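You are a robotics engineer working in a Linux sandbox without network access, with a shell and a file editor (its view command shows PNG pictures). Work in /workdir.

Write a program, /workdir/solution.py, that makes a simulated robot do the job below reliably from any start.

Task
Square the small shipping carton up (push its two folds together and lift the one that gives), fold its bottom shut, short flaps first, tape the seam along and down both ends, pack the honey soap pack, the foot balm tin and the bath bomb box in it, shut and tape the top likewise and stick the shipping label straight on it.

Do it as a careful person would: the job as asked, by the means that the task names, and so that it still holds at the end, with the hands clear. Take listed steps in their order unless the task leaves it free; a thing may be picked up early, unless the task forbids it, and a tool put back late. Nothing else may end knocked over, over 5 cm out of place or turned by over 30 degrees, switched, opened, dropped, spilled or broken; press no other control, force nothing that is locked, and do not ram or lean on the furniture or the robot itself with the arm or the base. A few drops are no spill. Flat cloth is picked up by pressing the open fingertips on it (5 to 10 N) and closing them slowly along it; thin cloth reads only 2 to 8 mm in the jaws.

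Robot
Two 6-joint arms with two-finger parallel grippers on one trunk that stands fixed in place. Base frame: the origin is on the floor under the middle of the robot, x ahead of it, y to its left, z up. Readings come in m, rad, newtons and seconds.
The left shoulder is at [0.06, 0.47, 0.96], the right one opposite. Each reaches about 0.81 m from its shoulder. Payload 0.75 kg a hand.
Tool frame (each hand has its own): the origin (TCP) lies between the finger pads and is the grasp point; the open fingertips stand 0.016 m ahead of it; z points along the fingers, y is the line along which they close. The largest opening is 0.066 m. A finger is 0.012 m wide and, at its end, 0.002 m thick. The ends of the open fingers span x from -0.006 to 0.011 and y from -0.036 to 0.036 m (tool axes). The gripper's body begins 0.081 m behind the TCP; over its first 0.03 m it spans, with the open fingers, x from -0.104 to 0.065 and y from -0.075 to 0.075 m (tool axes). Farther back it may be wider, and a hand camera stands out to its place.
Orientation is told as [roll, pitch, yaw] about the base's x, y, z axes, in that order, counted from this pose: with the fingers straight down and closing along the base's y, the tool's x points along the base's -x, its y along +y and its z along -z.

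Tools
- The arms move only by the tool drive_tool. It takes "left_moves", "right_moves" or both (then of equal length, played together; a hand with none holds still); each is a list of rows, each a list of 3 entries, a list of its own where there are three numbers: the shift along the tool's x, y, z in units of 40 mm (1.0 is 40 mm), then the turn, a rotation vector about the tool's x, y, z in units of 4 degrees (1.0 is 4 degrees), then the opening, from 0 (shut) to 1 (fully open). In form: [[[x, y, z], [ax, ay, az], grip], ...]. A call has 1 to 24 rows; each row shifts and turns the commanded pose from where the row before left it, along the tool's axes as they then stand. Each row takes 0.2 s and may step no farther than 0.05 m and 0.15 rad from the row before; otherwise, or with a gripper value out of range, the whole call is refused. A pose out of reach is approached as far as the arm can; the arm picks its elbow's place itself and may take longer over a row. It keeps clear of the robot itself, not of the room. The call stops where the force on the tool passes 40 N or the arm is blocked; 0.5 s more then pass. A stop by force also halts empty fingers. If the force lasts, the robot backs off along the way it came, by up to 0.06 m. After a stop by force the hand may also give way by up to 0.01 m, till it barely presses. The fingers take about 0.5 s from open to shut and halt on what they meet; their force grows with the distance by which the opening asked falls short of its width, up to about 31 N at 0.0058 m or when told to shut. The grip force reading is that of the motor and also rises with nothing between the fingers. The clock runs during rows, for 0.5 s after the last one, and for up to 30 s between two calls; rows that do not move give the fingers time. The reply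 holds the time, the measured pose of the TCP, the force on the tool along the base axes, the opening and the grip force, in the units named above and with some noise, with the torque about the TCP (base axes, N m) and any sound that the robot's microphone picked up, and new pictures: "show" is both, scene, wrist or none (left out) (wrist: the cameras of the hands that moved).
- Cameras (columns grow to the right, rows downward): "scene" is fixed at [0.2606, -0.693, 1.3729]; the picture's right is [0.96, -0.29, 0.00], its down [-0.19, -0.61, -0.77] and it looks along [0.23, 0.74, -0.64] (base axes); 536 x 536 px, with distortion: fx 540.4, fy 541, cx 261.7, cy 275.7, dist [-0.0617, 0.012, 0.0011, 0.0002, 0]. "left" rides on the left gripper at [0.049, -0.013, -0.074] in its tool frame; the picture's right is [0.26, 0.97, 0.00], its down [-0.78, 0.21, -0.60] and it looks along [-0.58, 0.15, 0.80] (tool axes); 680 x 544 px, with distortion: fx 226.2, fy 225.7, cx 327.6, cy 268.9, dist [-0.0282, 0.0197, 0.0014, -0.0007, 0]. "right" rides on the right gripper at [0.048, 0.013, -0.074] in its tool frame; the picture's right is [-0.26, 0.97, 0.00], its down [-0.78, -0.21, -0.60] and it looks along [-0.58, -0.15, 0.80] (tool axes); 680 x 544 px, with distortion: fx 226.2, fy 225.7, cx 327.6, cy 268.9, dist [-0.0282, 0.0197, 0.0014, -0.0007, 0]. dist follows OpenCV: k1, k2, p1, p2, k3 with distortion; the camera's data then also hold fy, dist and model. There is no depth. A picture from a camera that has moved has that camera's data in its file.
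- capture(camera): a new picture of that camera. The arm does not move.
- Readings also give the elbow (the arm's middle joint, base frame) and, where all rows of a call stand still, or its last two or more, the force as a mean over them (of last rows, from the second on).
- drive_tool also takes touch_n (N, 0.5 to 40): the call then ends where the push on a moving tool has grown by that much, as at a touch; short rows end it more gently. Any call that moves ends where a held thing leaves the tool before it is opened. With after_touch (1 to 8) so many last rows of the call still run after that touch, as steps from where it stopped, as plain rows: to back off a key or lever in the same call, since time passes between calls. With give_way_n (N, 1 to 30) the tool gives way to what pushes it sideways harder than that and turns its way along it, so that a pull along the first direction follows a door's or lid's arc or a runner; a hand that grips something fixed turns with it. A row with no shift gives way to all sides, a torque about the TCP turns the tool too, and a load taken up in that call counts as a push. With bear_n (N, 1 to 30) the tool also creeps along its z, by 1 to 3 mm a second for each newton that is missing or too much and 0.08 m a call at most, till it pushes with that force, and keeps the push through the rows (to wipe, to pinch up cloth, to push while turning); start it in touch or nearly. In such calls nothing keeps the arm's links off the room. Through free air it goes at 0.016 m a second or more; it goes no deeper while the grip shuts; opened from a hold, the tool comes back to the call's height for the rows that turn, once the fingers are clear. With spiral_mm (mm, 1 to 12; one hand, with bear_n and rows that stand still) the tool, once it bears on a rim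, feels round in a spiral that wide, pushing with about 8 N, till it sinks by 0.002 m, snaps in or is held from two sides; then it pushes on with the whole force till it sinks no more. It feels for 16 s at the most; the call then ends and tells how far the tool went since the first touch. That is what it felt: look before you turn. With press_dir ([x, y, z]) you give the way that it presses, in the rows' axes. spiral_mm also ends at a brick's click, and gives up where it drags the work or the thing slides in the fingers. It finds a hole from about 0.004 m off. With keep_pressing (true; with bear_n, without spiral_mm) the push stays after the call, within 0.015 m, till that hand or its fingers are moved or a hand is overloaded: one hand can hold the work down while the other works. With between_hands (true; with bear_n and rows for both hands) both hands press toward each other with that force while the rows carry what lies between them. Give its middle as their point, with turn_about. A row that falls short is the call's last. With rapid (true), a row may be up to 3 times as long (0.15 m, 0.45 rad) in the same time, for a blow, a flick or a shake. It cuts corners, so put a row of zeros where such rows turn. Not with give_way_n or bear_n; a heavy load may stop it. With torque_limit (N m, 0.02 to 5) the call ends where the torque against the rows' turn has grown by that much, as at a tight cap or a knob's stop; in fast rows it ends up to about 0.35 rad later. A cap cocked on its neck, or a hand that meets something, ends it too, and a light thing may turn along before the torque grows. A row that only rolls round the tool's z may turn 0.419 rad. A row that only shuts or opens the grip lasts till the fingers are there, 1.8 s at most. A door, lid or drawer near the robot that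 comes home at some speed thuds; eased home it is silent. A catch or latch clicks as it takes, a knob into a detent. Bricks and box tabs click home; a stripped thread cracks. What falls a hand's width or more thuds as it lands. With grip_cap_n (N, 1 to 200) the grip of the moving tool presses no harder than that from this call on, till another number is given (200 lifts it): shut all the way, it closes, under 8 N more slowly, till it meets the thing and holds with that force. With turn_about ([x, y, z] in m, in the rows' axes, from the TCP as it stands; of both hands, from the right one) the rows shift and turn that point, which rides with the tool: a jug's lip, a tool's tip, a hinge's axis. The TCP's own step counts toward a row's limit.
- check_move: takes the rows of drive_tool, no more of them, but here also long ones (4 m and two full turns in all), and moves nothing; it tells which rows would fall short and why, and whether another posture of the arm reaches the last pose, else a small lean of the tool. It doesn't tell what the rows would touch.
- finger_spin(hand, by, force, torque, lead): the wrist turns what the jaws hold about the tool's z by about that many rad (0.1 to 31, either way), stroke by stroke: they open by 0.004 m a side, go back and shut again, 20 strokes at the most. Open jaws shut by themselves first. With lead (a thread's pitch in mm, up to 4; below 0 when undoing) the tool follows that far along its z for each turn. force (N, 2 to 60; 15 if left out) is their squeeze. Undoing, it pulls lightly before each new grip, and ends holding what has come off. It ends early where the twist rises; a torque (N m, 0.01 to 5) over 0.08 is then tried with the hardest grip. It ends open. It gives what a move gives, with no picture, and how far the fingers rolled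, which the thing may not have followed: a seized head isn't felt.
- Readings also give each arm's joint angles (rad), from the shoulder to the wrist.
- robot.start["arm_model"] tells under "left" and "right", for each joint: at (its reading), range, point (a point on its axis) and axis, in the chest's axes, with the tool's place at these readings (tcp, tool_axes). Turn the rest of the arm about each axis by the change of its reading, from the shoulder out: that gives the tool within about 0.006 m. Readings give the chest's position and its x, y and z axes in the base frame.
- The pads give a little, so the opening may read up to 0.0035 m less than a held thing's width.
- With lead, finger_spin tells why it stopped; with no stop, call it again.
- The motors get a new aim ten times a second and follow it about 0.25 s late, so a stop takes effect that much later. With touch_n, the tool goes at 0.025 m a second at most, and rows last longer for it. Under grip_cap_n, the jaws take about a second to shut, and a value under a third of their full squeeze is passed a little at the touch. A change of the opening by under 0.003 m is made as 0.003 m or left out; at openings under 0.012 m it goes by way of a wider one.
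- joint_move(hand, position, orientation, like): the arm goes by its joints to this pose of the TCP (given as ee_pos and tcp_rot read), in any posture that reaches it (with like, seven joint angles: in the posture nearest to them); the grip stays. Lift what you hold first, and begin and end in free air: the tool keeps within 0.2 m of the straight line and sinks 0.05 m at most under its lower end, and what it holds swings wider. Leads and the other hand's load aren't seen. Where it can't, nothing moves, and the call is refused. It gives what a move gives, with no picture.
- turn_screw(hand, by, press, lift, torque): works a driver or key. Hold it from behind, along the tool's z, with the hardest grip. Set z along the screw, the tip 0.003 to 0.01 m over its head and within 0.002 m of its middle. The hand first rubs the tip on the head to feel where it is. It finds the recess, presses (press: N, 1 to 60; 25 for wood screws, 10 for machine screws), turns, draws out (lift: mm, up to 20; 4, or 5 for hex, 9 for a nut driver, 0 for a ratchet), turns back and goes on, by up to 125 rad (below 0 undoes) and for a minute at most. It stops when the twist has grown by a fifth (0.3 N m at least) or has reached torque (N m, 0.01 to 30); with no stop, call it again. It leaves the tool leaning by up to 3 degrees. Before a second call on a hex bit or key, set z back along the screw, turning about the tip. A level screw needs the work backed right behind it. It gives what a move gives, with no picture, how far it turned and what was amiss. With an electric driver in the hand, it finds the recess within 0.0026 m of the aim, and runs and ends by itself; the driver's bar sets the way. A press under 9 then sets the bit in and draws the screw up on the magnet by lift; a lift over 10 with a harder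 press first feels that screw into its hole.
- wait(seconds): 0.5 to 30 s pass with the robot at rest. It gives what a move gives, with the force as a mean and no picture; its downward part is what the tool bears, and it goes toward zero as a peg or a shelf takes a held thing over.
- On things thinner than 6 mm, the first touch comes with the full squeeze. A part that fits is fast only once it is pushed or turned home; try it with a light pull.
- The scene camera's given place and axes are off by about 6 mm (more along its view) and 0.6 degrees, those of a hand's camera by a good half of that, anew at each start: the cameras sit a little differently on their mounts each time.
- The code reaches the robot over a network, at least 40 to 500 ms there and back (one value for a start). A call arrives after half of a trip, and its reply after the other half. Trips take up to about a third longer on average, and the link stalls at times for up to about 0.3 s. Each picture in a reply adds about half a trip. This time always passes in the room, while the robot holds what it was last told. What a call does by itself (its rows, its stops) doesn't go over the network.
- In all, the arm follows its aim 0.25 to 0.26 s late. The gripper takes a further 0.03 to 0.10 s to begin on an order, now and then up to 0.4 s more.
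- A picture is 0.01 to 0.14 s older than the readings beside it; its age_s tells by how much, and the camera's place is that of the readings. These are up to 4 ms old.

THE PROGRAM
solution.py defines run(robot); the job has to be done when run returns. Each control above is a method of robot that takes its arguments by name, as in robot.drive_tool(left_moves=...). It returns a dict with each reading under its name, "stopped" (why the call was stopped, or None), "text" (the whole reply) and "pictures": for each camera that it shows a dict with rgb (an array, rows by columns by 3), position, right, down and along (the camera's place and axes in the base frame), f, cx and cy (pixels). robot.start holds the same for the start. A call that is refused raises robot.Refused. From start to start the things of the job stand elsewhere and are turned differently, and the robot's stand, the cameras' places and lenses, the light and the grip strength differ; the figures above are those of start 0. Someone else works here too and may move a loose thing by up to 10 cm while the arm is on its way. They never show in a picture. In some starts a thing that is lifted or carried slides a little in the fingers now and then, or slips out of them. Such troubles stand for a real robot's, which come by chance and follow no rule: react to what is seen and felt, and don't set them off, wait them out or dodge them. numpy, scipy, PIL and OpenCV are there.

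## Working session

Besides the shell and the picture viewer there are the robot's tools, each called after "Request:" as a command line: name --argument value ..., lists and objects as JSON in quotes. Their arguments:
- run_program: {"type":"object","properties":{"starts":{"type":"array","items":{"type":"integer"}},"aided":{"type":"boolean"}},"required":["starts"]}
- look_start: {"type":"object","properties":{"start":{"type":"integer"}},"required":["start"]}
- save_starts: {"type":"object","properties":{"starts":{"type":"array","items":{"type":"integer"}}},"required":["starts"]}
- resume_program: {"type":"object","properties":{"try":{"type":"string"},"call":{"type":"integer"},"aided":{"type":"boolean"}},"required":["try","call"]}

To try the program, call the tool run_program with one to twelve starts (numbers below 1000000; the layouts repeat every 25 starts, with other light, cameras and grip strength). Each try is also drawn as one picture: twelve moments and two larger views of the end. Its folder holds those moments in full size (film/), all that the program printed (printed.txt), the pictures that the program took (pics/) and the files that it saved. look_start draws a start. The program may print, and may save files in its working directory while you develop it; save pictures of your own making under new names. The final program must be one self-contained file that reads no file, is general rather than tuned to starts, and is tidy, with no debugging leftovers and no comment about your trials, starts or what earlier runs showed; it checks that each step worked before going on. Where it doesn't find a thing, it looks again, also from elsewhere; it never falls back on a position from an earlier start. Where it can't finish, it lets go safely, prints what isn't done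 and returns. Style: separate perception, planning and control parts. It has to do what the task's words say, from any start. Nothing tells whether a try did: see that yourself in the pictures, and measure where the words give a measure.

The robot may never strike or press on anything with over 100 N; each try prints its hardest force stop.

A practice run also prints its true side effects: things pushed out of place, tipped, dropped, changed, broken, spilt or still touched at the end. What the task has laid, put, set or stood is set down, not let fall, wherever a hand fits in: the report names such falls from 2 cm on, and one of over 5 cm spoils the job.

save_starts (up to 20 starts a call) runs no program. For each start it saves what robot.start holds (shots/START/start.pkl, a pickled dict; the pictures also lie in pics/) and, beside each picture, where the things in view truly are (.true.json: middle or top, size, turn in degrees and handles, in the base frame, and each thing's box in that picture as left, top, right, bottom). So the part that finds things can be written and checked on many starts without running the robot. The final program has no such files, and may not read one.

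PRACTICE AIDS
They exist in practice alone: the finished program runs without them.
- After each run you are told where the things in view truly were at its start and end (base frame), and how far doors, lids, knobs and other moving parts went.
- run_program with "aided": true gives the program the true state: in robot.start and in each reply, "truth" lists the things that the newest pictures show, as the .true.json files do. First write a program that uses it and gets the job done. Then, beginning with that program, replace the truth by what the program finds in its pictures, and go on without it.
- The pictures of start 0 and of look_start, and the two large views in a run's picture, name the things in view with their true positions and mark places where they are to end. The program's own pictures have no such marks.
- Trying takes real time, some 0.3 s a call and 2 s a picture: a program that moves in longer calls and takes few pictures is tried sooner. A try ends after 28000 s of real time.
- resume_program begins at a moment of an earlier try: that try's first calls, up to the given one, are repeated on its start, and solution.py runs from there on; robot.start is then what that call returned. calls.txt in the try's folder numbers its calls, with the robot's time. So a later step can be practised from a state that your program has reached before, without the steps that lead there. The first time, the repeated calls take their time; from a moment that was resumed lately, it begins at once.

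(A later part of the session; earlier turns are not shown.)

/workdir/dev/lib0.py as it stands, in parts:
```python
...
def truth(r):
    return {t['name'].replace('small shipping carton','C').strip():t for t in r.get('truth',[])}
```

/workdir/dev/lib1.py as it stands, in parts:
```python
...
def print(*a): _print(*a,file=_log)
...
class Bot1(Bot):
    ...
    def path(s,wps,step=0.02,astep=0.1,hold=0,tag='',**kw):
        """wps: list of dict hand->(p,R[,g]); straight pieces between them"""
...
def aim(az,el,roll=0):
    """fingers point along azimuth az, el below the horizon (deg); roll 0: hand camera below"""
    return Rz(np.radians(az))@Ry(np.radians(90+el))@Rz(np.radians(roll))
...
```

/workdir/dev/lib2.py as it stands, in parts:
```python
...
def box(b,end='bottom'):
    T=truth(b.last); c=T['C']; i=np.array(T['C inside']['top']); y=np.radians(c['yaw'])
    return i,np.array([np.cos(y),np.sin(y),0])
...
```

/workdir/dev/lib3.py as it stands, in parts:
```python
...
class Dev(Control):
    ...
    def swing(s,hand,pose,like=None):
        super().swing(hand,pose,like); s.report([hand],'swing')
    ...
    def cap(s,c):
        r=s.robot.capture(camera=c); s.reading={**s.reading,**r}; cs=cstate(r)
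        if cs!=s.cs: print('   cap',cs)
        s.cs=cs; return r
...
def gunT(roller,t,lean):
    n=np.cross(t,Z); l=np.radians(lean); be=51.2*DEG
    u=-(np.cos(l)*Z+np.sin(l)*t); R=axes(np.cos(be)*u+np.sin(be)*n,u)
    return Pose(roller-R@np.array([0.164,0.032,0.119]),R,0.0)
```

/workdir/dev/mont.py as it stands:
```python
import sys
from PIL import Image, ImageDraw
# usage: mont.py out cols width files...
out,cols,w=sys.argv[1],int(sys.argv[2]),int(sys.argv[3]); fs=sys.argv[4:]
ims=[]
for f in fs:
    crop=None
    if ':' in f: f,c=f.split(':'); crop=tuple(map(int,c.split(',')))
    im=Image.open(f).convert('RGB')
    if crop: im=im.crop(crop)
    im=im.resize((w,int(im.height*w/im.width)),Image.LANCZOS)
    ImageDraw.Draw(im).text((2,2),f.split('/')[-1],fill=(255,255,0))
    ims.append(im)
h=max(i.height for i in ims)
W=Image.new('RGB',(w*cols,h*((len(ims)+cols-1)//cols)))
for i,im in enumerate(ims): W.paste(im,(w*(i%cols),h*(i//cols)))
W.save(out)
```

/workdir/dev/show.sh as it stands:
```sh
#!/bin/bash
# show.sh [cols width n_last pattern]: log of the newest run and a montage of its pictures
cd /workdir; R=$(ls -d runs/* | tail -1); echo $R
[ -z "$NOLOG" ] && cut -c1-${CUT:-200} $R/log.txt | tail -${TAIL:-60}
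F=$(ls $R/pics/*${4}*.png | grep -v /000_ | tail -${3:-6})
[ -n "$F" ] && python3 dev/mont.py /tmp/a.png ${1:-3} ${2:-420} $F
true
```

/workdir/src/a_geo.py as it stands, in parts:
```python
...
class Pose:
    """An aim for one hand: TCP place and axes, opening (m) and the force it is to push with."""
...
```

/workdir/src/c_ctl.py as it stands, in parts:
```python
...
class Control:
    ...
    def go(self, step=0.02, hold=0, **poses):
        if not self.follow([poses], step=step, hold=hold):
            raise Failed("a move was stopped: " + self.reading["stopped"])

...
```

View /tmp/a.png

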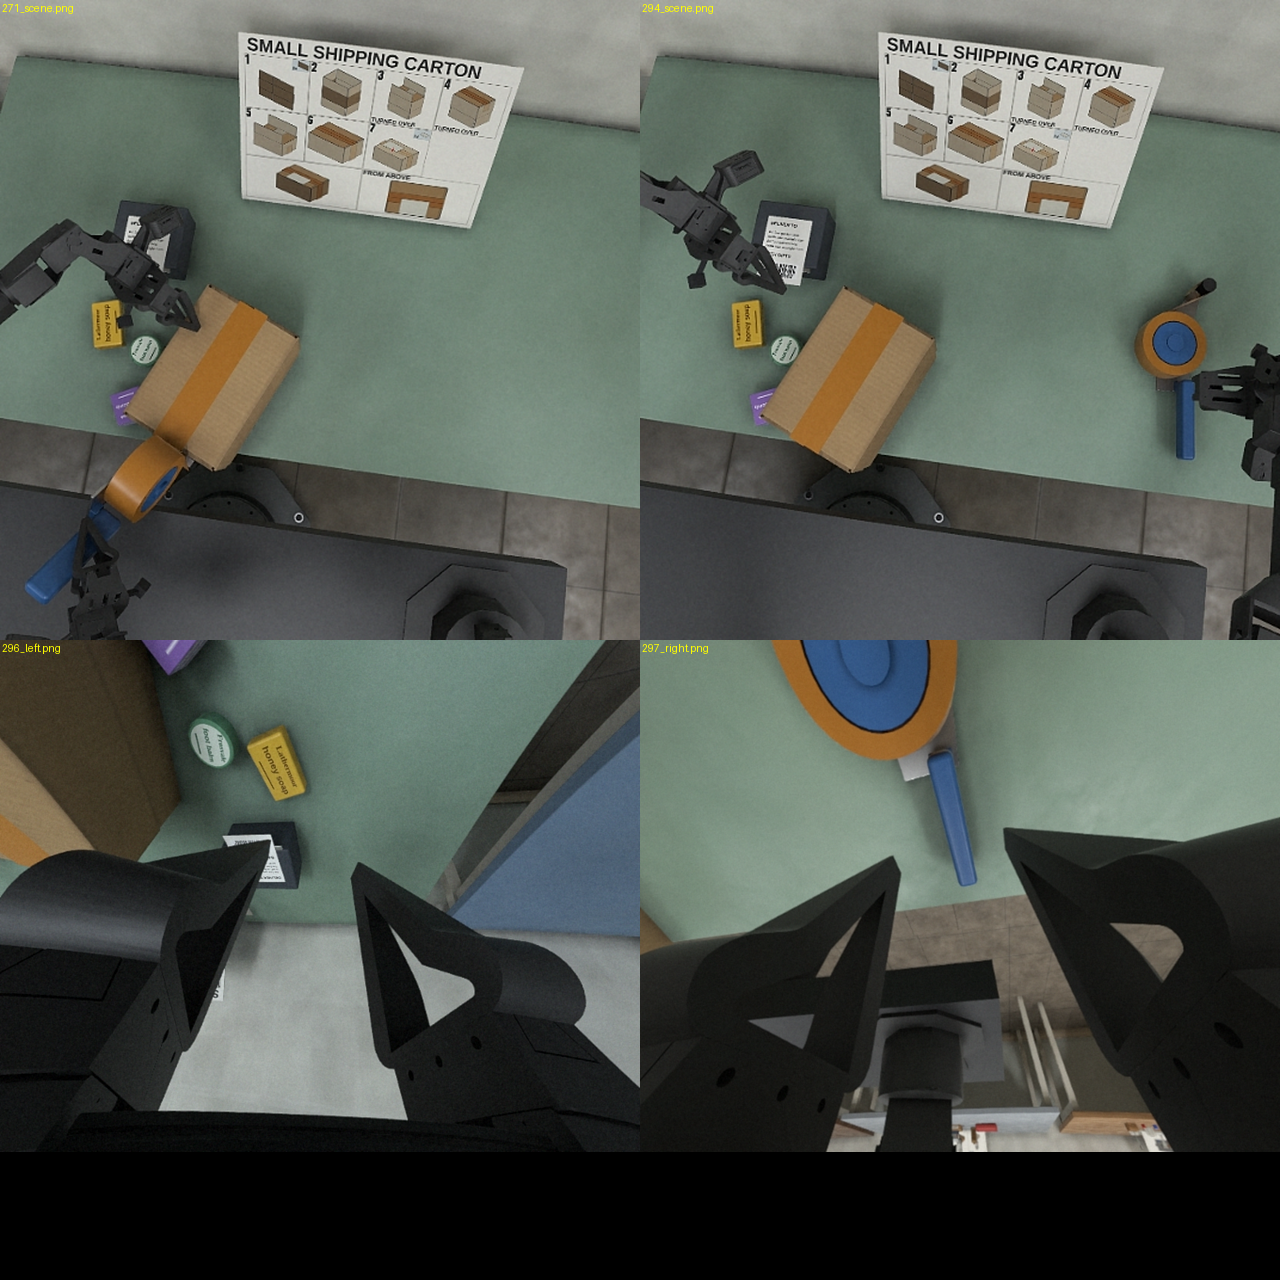

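```bash
cd /workdir
tail -3 runs/054_start2/calls.txt; cat > solution.py <<'E'
import os,sys,time
sys.path.insert(0,'/workdir/dev')
from lib3 import *
def run(robot):
    b=Dev(robot); b.cap('scene')
    c,d=box(b); n=np.cross(Z,d); C=np.array([c[0],c[1],0.919]); L=b.arm['left']
    def lab(cam='left'):
        T=truth(b.cap(cam)); t=T.get('shipping label'); print('     label',t and {k:v for k,v in t.items() if k!='name'})
    b.swing('right',Pose([0.5,-0.12,1.05],aim(70,55)))
    R=aim(0,25,90); P=Pose([0.535,0.125,0.815],R,0.03)
    b.swing('left',P.but([-0.07,0.02,0.07])); b.go(left=P.but([-0.04,0,0.005])); lab()
    b.go(left=P,step=0.008,hold=1); lab(); b.go(left=P.but(width=0),hold=4); lab()
    for dx,dz in ((-0.005,0.01),(-0.015,0.025),(-0.03,0.05),(-0.05,0.09),(-0.08,0.16)):
        b.go(left=P.but([dx,0,dz],width=0),step=0.005); lab('scene')
    lab(); lab('right')
E
```

```text
238 455.1 s joint_move
239 455.4 s capture
240 455.8 s capture
```

Request:
resume_program --try "runs/054_start2" --call 238 --aided true

```text
start 2: the program crashed; ended at 467 s after 6 calls; force stops 1, the hardest at 40 N; side effects: gift label is still touched; picture: runs/055_start2/film.png
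truly, at the start (base frame, m): small shipping carton middle [0.445, -0.145, 0.742], turned -90.0 degrees; honey soap pack middle [0.461, 0.181, 0.754], turned 15.0 degrees; small shipping carton inside top [0.4, -0.145, 0.818], turned -90.0 degrees; foot balm tin middle [0.426, 0.086, 0.756], turned -16.0 degrees; bath bomb box middle [0.329, 0.103, 0.761], turned 121.0 degrees; shipping label middle [0.585, 0.125, 0.815], turned -90.0 degrees; small shipping carton left bottom flap middle [0.36, -0.11, 0.748], turned to 0.0 degrees (shut 90.0, open 0.0); small shipping carton front bottom flap middle [0.356, -0.145, 0.742], turned to 0.0 degrees (shut 90.0, open 0.0); small shipping carton back bottom flap middle [0.356, -0.295, 0.751], turned to 0.0 degrees (shut 90.0, open 0.0); small shipping carton left wall middle [0.445, -0.11, 0.748], turned to 2.0 degrees (shut 90.0, open 0.0); small shipping carton back wall middle [0.445, -0.295, 0.751], turned to 178.0 degrees (shut 90.0, open 0.0); label feeder middle [0.611, 0.125, 0.777], turned -90.0 degrees; small shipping carton left top flap middle [0.53, -0.11, 0.748], turned to 0.0 degrees (shut 90.0, open 0.0); small shipping carton front top flap middle [0.534, -0.145, 0.742], turned to 0.0 degrees (shut 90.0, open 0.0); small shipping carton back top flap middle [0.534, -0.295, 0.751], turned to 0.0 degrees (shut 90.0, open 0.0)
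truly, at the end (base frame, m): small shipping carton middle [0.399, -0.17, 0.866], turned -24.0 degrees; honey soap pack middle [0.461, 0.181, 0.754], turned 15.0 degrees; small shipping carton inside top [0.431, -0.099, 0.91], turned -24.0 degrees; foot balm tin middle [0.424, 0.104, 0.756], turned -15.0 degrees; bath bomb box middle [0.327, 0.112, 0.761], turned 114.0 degrees; shipping label middle [0.585, 0.125, 0.815], turned -90.0 degrees; label feeder middle [0.611, 0.125, 0.777], turned -90.0 degrees; small shipping carton right bottom flap middle [0.497, -0.13, 0.912], turned to 90.0 degrees (shut 90.0, open 0.0); small shipping carton back bottom flap middle [0.445, -0.063, 0.915], turned to 90.3 degrees (shut 90.0, open 0.0); small shipping carton front bottom flap middle [0.415, -0.134, 0.916], turned to 90.3 degrees (shut 90.0, open 0.0); small shipping carton back top flap middle [0.465, -0.02, 0.777], turned to -16.8 degrees (shut 90.0, open 0.0); small shipping carton back wall middle [0.461, -0.029, 0.864], turned to 89.4 degrees (shut 90.0, open 0.0); small shipping carton right wall middle [0.532, -0.146, 0.865], turned to 90.6 degrees (shut 90.0, open 0.0); small shipping carton left bottom flap middle [0.363, -0.068, 0.908], turned to 96.2 degrees (shut 90.0, open 0.0); small shipping carton left wall middle [0.328, -0.053, 0.865], turned to 90.6 degrees (shut 90.0, open 0.0); small shipping carton left top flap middle [0.322, -0.052, 0.781], turned to -9.1 degrees (shut 90.0, open 0.0)
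truly, parts that move: small shipping carton left bottom flap turns from 90 (shut) to 0 (open) degrees: 0 at the start, 0 to 96.5 on the way, 96.2 at the end; small shipping carton front bottom flap turns from 90 (shut) to 0 (open) degrees: 0 at the start, 0 to 90.6 on the way, 90.3 at the end; small shipping carton back bottom flap turns from 90 (shut) to 0 (open) degrees: 0 at the start, 0 to 90.5 on the way, 90.3 at the end; small shipping carton left wall turns from 90 (shut) to 0 (open) degrees: 2 at the start, 2 to 90.6 on the way, 90.6 at the end; small shipping carton back wall turns from 90 (shut) to 0 (open) degrees: 178 at the start, 89.4 to 178 on the way, 89.4 at the end; small shipping carton left top flap turns from 90 (shut) to 0 (open) degrees: 0 at the start, -9.1 to 0 on the way, -9.1 at the end; small shipping carton front top flap turns from 90 (shut) to 0 (open) degrees: 0 at the start, 0 to 4.2 on the way, 0.9 at the end; small shipping carton back top flap turns from 90 (shut) to 0 (open) degrees: 0 at the start, -23.7 to 0 on the way, -16.8 at the end
Traceback (most recent call last):
  File "solution.py", line 12, in run
    b.go(left=P,step=0.008,hold=1); lab(); b.go(left=P.but(width=0),hold=4); lab()
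    ~~~~^^^^^^^^^^^^^^^^^^^^^^^^^^
  File "/workdir/src/c_ctl.py", line 134, in go
    raise Failed("a move was stopped: " + self.reading["stopped"])
a_geo.Failed: a move was stopped: stopped in row 7 (left hand): the force on the tool passed its limit at 40 N (the readings are from after the stop); the commanded pose is now the measured one
```

```bash
cd /workdir && TAIL=130 CUT=200 dev/show.sh 3 600 10 | grep -v '^      C'
```

```text
runs/055_start2
restored /workdir/runs/054_start2/data.pkl swing
   cap C[0.352, -0.108, 0.866] y-23.0 t90 Bb=90 Bt=-1 bw=89 Fb=90 Lb=96 lw=91 Rb=91 rw=91
[swing] t=459 R[ 0.5   -0.12   1.049] e[-0.  0. -1.] F[-2. -2. -1.] w50 a0.3
[swing] t=462 L[0.47  0.149 0.892] e[5. 4. 7.] F[1. 2. 9.] w44 a2.7
[] t=464 L[0.503 0.105 0.879] e[  8. -20.  59.] F[-10.  11.  36.] w30 a11.0
     label {'centre': [0.585, 0.125, 0.815], 'size': [0.076, 0.114, 0.0], 'yaw': -90.0, 'tilt': 0, 'foot_top_z': [0.814, 0.816]}
[] t=466 L[0.541 0.117 0.838] e[ 6. -8. 23.] F[-2.  1.  4.] w29 a3.4 STOP stopped in row 7 (left hand): the force on the tool passed its limit at 40 N (th
```

View /tmp/a.png

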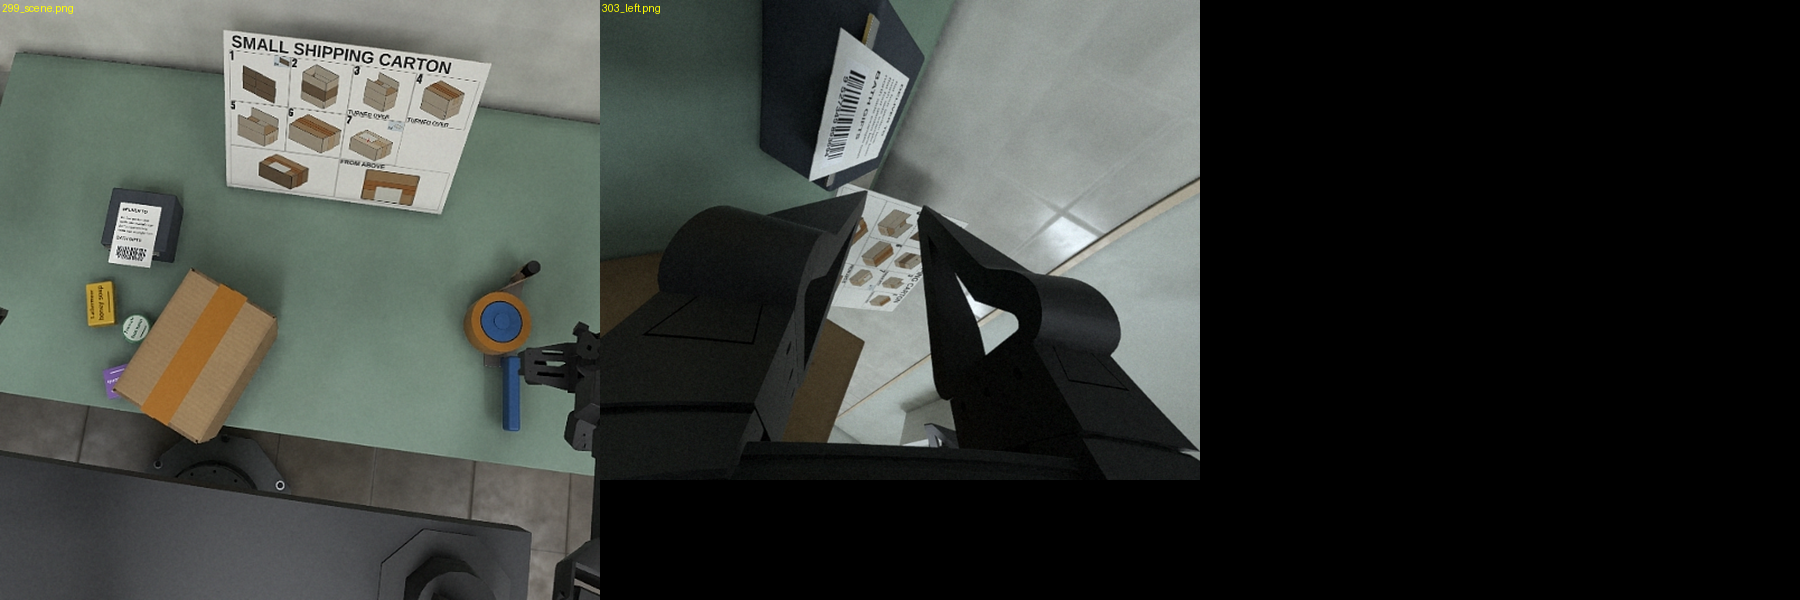

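```bash
cd /workdir && ls && wc -l src/* dev/* && cat solution.py
```

```text
dev
pics
runs
shots
solution.py
src
start0
      0 src/__pycache__
    151 src/a_geo.py
    140 src/b_see.py
    156 src/c_ctl.py
      0 dev/__pycache__
     83 dev/lib0.py
    111 dev/lib1.py
     44 dev/lib2.py
     61 dev/lib3.py
     17 dev/mont.py
      7 dev/show.sh
     23 dev/vis0.py
    793 totalwc: src/__pycache__: Is a directory
wc: dev/__pycache__: Is a directory
```

```bash
cd /workdir && cat src/a_geo.py src/b_see.py src/c_ctl.py
```

```text
import numpy as np
import cv2
from scipy import ndimage
from scipy.optimize import least_squares
from scipy.spatial.transform import Rotation

# ======================================================================
# Geometry and arm kinematics
# ======================================================================

X, Y, Z = np.eye(3)
DEG = np.pi / 180
HANDS = ("left", "right")
SIDE = {"left": -1, "right": 1}
SHOULDER = {"left": np.array([0.06, 0.47, 0.96]), "right": np.array([0.06, -0.47, 0.96])}
JOINT_MIN = np.array([-3.054, -1.815, 0.035, -3.054, -1.832, -3.054])
JOINT_MAX = np.array([3.054, 1.221, 3.106, 3.054, 2.199, 3.054])
UPPER_ARM = np.array([0.0596, 0.0, 0.3])
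FOREARM = 0.3
HAND_LENGTH = 0.2
FINGERS_DOWN = np.diag([-1.0, 1.0, -1.0])
TIP = 0.016
OPEN = 0.066


class Failed(Exception):
    """A step of the job could not be done."""


def unit(v):
    v = np.asarray(v, float)
    return v / np.linalg.norm(v)


def turn(vector):
    return cv2.Rodrigues(np.asarray(vector, float))[0]


def turn_vector(matrix):
    return Rotation.from_matrix(matrix).as_rotvec()


def about_y(a):
    c, s = np.cos(a), np.sin(a)
    return np.array([[c, 0, s], [0, 1.0, 0], [-s, 0, c]])


def about_z(a):
    c, s = np.cos(a), np.sin(a)
    return np.array([[c, -s, 0], [s, c, 0], [0, 0, 1.0]])


def heading(azimuth):
    return np.array([np.cos(azimuth * DEG), np.sin(azimuth * DEG), 0.0])


def azimuth_of(v):
    return np.arctan2(v[1], v[0]) / DEG


def wrap(angle, period=360.0):
    return (angle + period / 2) % period - period / 2


def axes(z, x):
    """Tool axes with the fingers along z and the hand camera toward x."""
    z = unit(z)
    x = unit(x - z * (x @ z))
    return np.stack([x, np.cross(z, x), z], 1)


def aim(azimuth, elevation, roll=0.0):
    """Tool axes pointing along an azimuth, so many degrees below the horizon."""
    return about_z(azimuth * DEG) @ about_y((90 + elevation) * DEG) @ about_z(roll * DEG)


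def chain(hand, q):
    """Points on the six joint axes, the axes, and the TCP's place and axes."""
    s = SIDE[hand]
    waist = about_z(s * q[0])
    forearm = waist @ about_y(q[1] + q[2])
    rolled = forearm @ about_z(s * q[3])
    pitched = rolled @ about_y(q[4])
    elbow = SHOULDER[hand] + waist @ about_y(q[1]) @ UPPER_ARM
    wrist = elbow + FOREARM * forearm[:, 2]
    points = np.array([SHOULDER[hand], SHOULDER[hand], elbow, wrist, wrist, wrist])
    lines = np.array([s * Z, waist[:, 1], waist[:, 1], s * forearm[:, 2], rolled[:, 1], s * pitched[:, 2]])
    return points, lines, wrist + HAND_LENGTH * pitched[:, 2], pitched @ about_z(s * q[5])


def forward(hand, q):
    return chain(hand, q)[2:]


def postures(hand, p, R):
    """All joint angles within their ranges that put the TCP at a pose."""
    s = SIDE[hand]
    w = p - HAND_LENGTH * R[:, 2] - SHOULDER[hand]
    upper, offset = np.linalg.norm(UPPER_ARM), np.arctan2(UPPER_ARM[0], UPPER_ARM[2])
    c = (w @ w - upper ** 2 - FOREARM ** 2) / (2 * upper * FOREARM)
    if abs(c) > 1:
        return []
    bend = np.arccos(c)
    waist = np.arctan2(w[1], w[0])
    shoulder = (np.arctan2(np.hypot(w[0], w[1]), w[2]) - offset
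                - np.arctan2(FOREARM * np.sin(bend), upper + FOREARM * c))
    M = (about_z(waist) @ about_y(shoulder + bend + offset)).T @ R
    found = []
    for k in (1, -1):
        q = np.array([s * waist, shoulder, bend + offset, s * np.arctan2(k * M[1, 2], k * M[0, 2]),
                      k * np.arccos(np.clip(M[2, 2], -1, 1)), s * np.arctan2(k * M[2, 1], -k * M[2, 0])])
        if (q >= JOINT_MIN).all() and (q <= JOINT_MAX).all():
            found.append(q)
    return found


def nearest_posture(hand, p, R, near):
    found = postures(hand, p, R)
    return min(found, key=lambda q: np.abs(q - near).sum()) if found else None


class Pose:
    """An aim for one hand: TCP place and axes, opening (m) and the force it is to push with."""

    def __init__(self, p, R, width=None, push=(0, 0, 0)):
        self.p, self.R = np.array(p, float), np.array(R, float)
        self.width, self.push = width, np.array(push, float)

    def but(self, shift=(0, 0, 0), width=None, push=None):
        return Pose(self.p + shift, self.R, self.width if width is None else width,
                    self.push if push is None else push)

    def back(self, distance):
        return self.but(-distance * self.R[:, 2])

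    def turned(self, centre, vector, shift=(0, 0, 0)):
        Q = turn(vector)
        return Pose(centre + shift + Q @ (self.p - centre), Q @ self.R, self.width, Q @ self.push)

    def toward(self, other, f):
        R = self.R @ turn(turn_vector(self.R.T @ other.R) * f)
        width = self.width if other.width is None else self.width + (other.width - self.width) * f
        return Pose(self.p + (other.p - self.p) * f, R, width, self.push + (other.push - self.push) * f)

    @property
    def tip(self):
        return self.p + TIP * self.R[:, 2]


def tip_at(point, R, width=None, push=(0, 0, 0)):
    return Pose(point - TIP * R[:, 2], R, width, push)
from a_geo import *

# ======================================================================
# Perception: pictures, colours, and solids fitted to their outlines
# ======================================================================

# Hue of each material as (log R/G, log G/B), counted from that of the table top.
HUES = {"table": (0.0, 0.0), "card": (0.34, 0.2), "yellow": (0.36, 0.88), "purple": (0.36, -0.53),
        "grey": (0.15, -0.07), "blue": (-0.27, -0.5), "tape": (0.62, 0.6), "floor": (0.24, 0.0)}
CORNER_SIGNS = np.array([[i, j, k] for i in (-1, 1) for j in (-1, 1) for k in (-1, 1)], float)
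BLOCK_EDGES = np.array([(a, a + bit) for a in range(8) for bit in (1, 2, 4) if not a & bit])


def block(centre, *halves):
    """The eight corners of a block with these half edges."""
    return centre + CORNER_SIGNS @ np.array(halves)


class View:
    """A picture with its camera and the material of each pixel."""

    def __init__(self, picture, table_hue=None):
        self.rgb = np.asarray(picture["rgb"])
        self.position = np.array(picture["position"], float)
        u, _, v = np.linalg.svd(np.array([picture["right"], picture["down"], picture["along"]]).T)
        self.R = u @ v
        self.focal = np.array([picture["f"], picture.get("fy", picture["f"])])
        self.middle = np.array([picture["cx"], picture["cy"]])
        self.lens = np.array(picture.get("dist", np.zeros(5)), float)
        logs = np.log(cv2.GaussianBlur(self.rgb.astype(np.float32), (0, 0), 0.8) + 4)
        hue, light = logs[..., :2] - logs[..., 1:], logs.mean(2)
        green = (hue[..., 0] < -0.01) & (hue[..., 1] > hue[..., 0] + 0.16) & (light > np.log(55))
        self.table_hue = np.median(hue[green], 0) if table_hue is None else table_hue
        self.hue = hue - self.table_hue
        self.light = light - (np.median(light[green]) if green.sum() > 500 else np.log(120))
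        gaps = [(self.hue[..., 0] - a) ** 2 * 2 + (self.hue[..., 1] - b) ** 2 for a, b in HUES.values()]
        self.material = np.argmin(gaps, 0)
        self.dark = (self.light < -0.55) & (self.mask("grey", "floor") | (self.light < -1.2))

    def mask(self, *names):
        return np.isin(self.material, [list(HUES).index(name) for name in names])

    def project(self, points, nudge=None):
        """Pixels of points; nudge shifts and turns the camera in its own axes."""
        local = (points - self.position) @ self.R
        if nudge is not None:
            local = (local - nudge[:3]) @ turn(nudge[3:])
        depth = np.maximum(local[..., 2], 0.01)
        x, y = local[..., 0] / depth, local[..., 1] / depth
        k1, k2, p1, p2, k3 = self.lens
        r2 = np.minimum(x * x + y * y, 4.0)
        gain = 1 + r2 * (k1 + r2 * (k2 + r2 * k3))
        bent = np.stack([x * gain + 2 * p1 * x * y + p2 * (r2 + 2 * x * x),
                         y * gain + 2 * p2 * x * y + p1 * (r2 + 2 * y * y)], -1)
        return bent * self.focal + self.middle

    def rays(self, pixels):
        flat = (np.asarray(pixels, float).reshape(-1, 1, 2) - self.middle) / self.focal
        flat = cv2.undistortPoints(flat, np.eye(3), self.lens)[:, 0]
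        return np.column_stack([flat, np.ones(len(flat))]) @ self.R.T

    def on_level(self, pixels, height):
        rays = self.rays(pixels)
        return self.position + rays * ((height - self.position[2]) / np.minimum(rays[:, 2], -1e-3))[:, None]

    def inside(self, pixels, margin=3):
        return ((pixels > margin) & (pixels < np.array(self.rgb.shape[1::-1]) - 1 - margin)).all(-1)

    def nudge(self, nudge):
        self.position = self.position + self.R @ nudge[:3]
        self.R = self.R @ turn(nudge[3:])

    def shadow_of(self, blocks):
        """The pixels that blocks cover."""
        cover = np.zeros(self.rgb.shape[:2], np.uint8)
        steps = np.linspace(0, 1, 4)[:, None, None]
        for corners in blocks:
            points = (corners[BLOCK_EDGES[:, 0]] * (1 - steps) + corners[BLOCK_EDGES[:, 1]] * steps).reshape(-1, 3)
            points = points[(points - self.position) @ self.R[:, 2] > 0.01]
            if len(points) > 2:
                pixels = np.round(np.clip(self.project(points), -2000, 2000) * 16).astype(np.int32)
                cv2.fillConvexPoly(cover, cv2.convexHull(pixels), 1, shift=4)
        return cover


def sample(image, pixels):
    return cv2.remap(image, pixels[..., 0].astype(np.float32), pixels[..., 1].astype(np.float32),
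                     cv2.INTER_LINEAR, borderMode=cv2.BORDER_REPLICATE)


class Outline:
    """Points on the outline of a group of blocks in one view."""

    def __init__(self, view, blocks, spacing=0.008):
        first, last = blocks[:, BLOCK_EDGES[:, 0]], blocks[:, BLOCK_EDGES[:, 1]]
        counts = (np.linalg.norm(last - first, axis=-1) / spacing).astype(int)
        planes = np.cross(first - view.position, last - view.position)
        sides = np.einsum("bej,bcj->bec", planes, blocks - view.position)
        on_rim = (sides.min(2) > -1e-10) | (sides.max(2) < 1e-10)
        which, edge = np.nonzero(on_rim & (counts > 0))
        n = counts[which, edge]
        self.share = ((np.arange(n.sum()) - np.repeat(n.cumsum() - n, n) + 0.5) / np.repeat(n, n))[:, None]
        self.which, self.ends = np.repeat(which, n), BLOCK_EDGES[np.repeat(edge, n)]
        points = self.points(blocks)
        self.pixels = view.project(points)
        away = np.repeat((-planes * np.sign(sides.sum(2))[..., None])[which, edge], n, 0)
        along = view.project(points + 0.002 * (blocks[self.which, self.ends[:, 1]] - blocks[self.which, self.ends[:, 0]])) - self.pixels
        self.normal = along[:, ::-1] * (1, -1) / (np.linalg.norm(along, axis=1, keepdims=True) + 1e-12)
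        outward = view.project(points + 0.001 * away / (np.linalg.norm(away, axis=1, keepdims=True) + 1e-12)) - self.pixels
        self.normal *= np.sign((outward * self.normal).sum(1))[:, None]
        free = view.inside(self.pixels) & ((points - view.position) @ view.R[:, 2] > 0.02)
        if free.any():
            beyond = self.pixels[:, None] + np.array([2.0, 4.5])[:, None] * self.normal[:, None]
            free &= sample(view.shadow_of(blocks), beyond).max(1) == 0
        self.keep(free)

    def points(self, blocks):
        return blocks[self.which, self.ends[:, 0]] * (1 - self.share) + blocks[self.which, self.ends[:, 1]] * self.share

    def keep(self, chosen):
        for name in ("share", "which", "ends", "pixels", "normal"):
            setattr(self, name, getattr(self, name)[chosen])

    def match(self, view, body, hidden, reach):
        """Move the points to the nearest edge of the body mask; how many could have been seen."""
        if not len(self.pixels):
            return 0
        offsets = np.arange(-reach - 4, reach + 5)
        pixels = self.pixels[:, None] + offsets[:, None] * self.normal[:, None]
        profile, blind = sample(body, pixels), np.maximum(sample(hidden, pixels), ~view.inside(pixels, 1))
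        windows = np.lib.stride_tricks.sliding_window_view
        contrast = windows(profile, 9, 1) @ np.array([0, 1, 1, 0.5, 0, -0.5, -1, -1, 0]) / 2.5
        contrast *= windows(blind, 9, 1)[..., 6:].min(2) < 0.5
        best = (contrast * (1 - 0.5 * np.abs(offsets[4:-4]) / (reach + 1))).argmax(1)
        index = np.arange(len(best))
        crossing = windows(profile, 9, 1)[index, best][:, 2:7].sum(1) - 2.5
        self.pixels = self.pixels + (offsets[4:-4][best] + crossing)[:, None] * self.normal
        open_to_view = blind[:, reach + 1:reach + 8].mean(1) < 0.5
        self.keep(contrast[index, best] > 0.55)
        return open_to_view.sum()
from a_geo import *

# ======================================================================
# Control: soft arms with friction, driven by compensated joint aims
# ======================================================================

STIFFNESS = np.array([80.0, 240.0, 250.0, 72.0, 180.0, 31.0])
FRICTION = np.array([0.22, 0.15, 0.3, 0.15, 0.1, 0.3]) * DEG
FRICTION_PER_LOAD = np.array([0.0, 0.075, 0.03, 0.0, 0.0, 0.0]) * DEG
SAG_PER_LOAD = np.array([0.0, 0.14, 0.16, 0.0, 0.0, 0.0]) * DEG
LINK_WEIGHTS = (9.8, 9.0, 4.9)
SETTLED = np.array([0.15, 0.15, 0.25, 0.4, 0.4, 0.6]) * DEG
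ROWS_PER_CALL = 24


def joint_torques(points, lines, force, at):
    return (lines * np.cross(at - points, force)).sum(1)


class Arm:
    """One arm: where it is meant to be, and the command that keeps it there."""

    def __init__(self, hand, reading):
        self.hand = hand
        self.load = None
        self.offset = np.zeros(6)
        self.read(reading)
        self.rest_here()
        self.pose.width = OPEN

    def read(self, reading):
        q = reading[self.hand + "_joint angles"]
        self.q = np.array([q[0], q[1], q[3], q[4], q[5], q[6]]) + self.offset
        self.force = np.array(reading.get(self.hand + "_mean force", reading[self.hand + "_ft_force"]))
        self.width = reading[self.hand + "_grip_width"]
        self.squeeze = reading[self.hand + "_grasp_force"]

    def rest_here(self):
        width = getattr(getattr(self, "pose", None), "width", None)
        self.aim = self.q.copy()
        self.pose = Pose(*forward(self.hand, self.q), width)
        self.sense, self.trim = np.zeros(6), np.zeros(6)
        self.sent = forward(self.hand, self.command())

    def set_offset(self, offset):
        """Take the joints to stand truly at their readings plus this offset."""
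        self.q, self.aim, self.offset = self.q + offset - self.offset, self.aim + offset - self.offset, offset
        self.pose = Pose(*forward(self.hand, self.aim), self.pose.width, self.pose.push)

    @property
    def now(self):
        return Pose(*forward(self.hand, self.q), self.width)

    def command(self):
        """Joint command under which the arm comes to rest at its aim and pushes as asked."""
        points, lines, p, R = chain(self.hand, self.aim)
        masses = (points[2], points[3], p - 0.11 * R[:, 2])
        own = sum(joint_torques(points, lines, -w * Z, at) * (np.arange(6) < n)
                  for w, at, n in zip(LINK_WEIGHTS, masses, (2, 3, 6)))
        outer = joint_torques(points, lines, -self.pose.push, p)
        if self.load is not None:
            outer += joint_torques(points, lines, -self.load[0] * Z, p + R @ self.load[1])
        friction = FRICTION + FRICTION_PER_LOAD * np.abs(own + outer)
        return self.aim - self.offset - SAG_PER_LOAD * own - outer / STIFFNESS + self.sense * friction + self.trim

    def row(self, pose, q=None):
        """Advance the aim to a nearby pose; the drive_tool row that does so."""
        if q is None:
            q = nearest_posture(self.hand, pose.p, pose.R, self.aim)
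        if q is None or np.abs(q - self.aim).max() > 1.2:
            raise Failed(f"the {self.hand} hand cannot reach {pose.p.round(3)}")
        step = q - self.aim
        self.sense = np.clip(self.sense + step / (0.15 * DEG), -1, 1)
        self.trim = self.trim * np.exp(-np.abs(step[:3]).sum() / 0.5)
        self.aim, self.pose = q, pose
        p, R = forward(self.hand, self.command())
        shift, twist = self.sent[1].T @ (p - self.sent[0]), turn_vector(self.sent[1].T @ R)
        f = min(1.0, 0.049 / (np.linalg.norm(shift) + 1e-9), 0.148 / (np.linalg.norm(twist) + 1e-9))
        self.sent = (self.sent[0] + self.sent[1] @ shift * f, self.sent[1] @ turn(twist * f))
        return [(shift * f / 0.04).tolist(), (twist * f / DEG / 4).tolist(), float(np.clip(pose.width / OPEN, 0, 1))]

    def correct(self):
        """Shift the command by what the joints lack; whether any did."""
        lack = self.aim - self.q
        off = np.abs(lack) > SETTLED
        self.trim = self.trim + lack * off * np.where(lack * self.sense < 0, 0.6, 1.0)
        self.sense = np.where(off, np.sign(lack), self.sense)
        return off.any()


class Control:
    """Moves the two hands through poses."""

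    def __init__(self, robot):
        self.robot = robot
        self.reading = robot.start
        self.arm = {hand: Arm(hand, robot.start) for hand in HANDS}
        self.heard = []

    def take(self, reading):
        self.reading = reading
        for arm in self.arm.values():
            arm.read(reading)
        if reading.get("heard"):
            self.heard.append(str(reading["heard"]))
        return reading

    def send(self, rows, **options):
        count = len(next(iter(rows.values())))
        for i in range(0, count, ROWS_PER_CALL):
            part = {hand + "_moves": r[i:i + ROWS_PER_CALL] for hand, r in rows.items()}
            if self.take(self.robot.drive_tool(**part, **options))["stopped"]:
                return False
        return True

    def follow(self, way, step=0.02, angle=0.1, hold=0, **options):
        """Go through waypoints ({hand: Pose}) in straight pieces; whether the end was reached."""
        hands = [hand for hand in HANDS if any(hand in point for point in way)]
        rows = {hand: [] for hand in hands}
        for point in way:
            ends = {hand: (self.arm[hand].pose, point.get(hand, self.arm[hand].pose)) for hand in hands}
            size = max(max(np.linalg.norm(b.p - a.p) / step, np.linalg.norm(turn_vector(a.R.T @ b.R)) / angle)
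                       for a, b in ends.values())
            count = max(1, int(np.ceil(size - 1e-6)))
            for i in range(count):
                for hand, (a, b) in ends.items():
                    rows[hand].append(self.arm[hand].row(a.toward(b, (i + 1) / count)))
        for hand in hands:
            rows[hand] += [self.arm[hand].row(self.arm[hand].pose) for _ in range(hold)]
        return self.send(rows, **options)

    def go(self, step=0.02, hold=0, **poses):
        if not self.follow([poses], step=step, hold=hold):
            raise Failed("a move was stopped: " + self.reading["stopped"])

    def settle(self, *hands, tries=2):
        """In free air, work off what sag and friction have left."""
        for _ in range(tries):
            late = [hand for hand in hands if self.arm[hand].correct()]
            if not late:
                return
            self.send({hand: [self.arm[hand].row(self.arm[hand].pose) for _ in range(2)] for hand in late})

    def swing(self, hand, pose, like=None):
        """Go by the joints, through free air; this also tells the robot's command afresh."""
        arm = self.arm[hand]
        q = nearest_posture(hand, pose.p, pose.R, arm.aim if like is None else like)
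        if q is None:
            raise Failed(f"the {hand} hand cannot reach {pose.p.round(3)}")
        arm.sense = np.clip(arm.sense + (q - arm.aim) / (0.5 * DEG), -1, 1)
        arm.aim, arm.trim, arm.pose = q, np.zeros(6), pose.but(width=arm.pose.width)
        c = arm.command()
        arm.sent = p, R = forward(hand, c)
        self.take(self.robot.joint_move(
            hand=hand, position=p.tolist(), orientation=Rotation.from_matrix(R @ FINGERS_DOWN).as_euler("xyz").tolist(),
            like=[c[0], c[1], 0.0, c[2], c[3], c[4], c[5]]))
```

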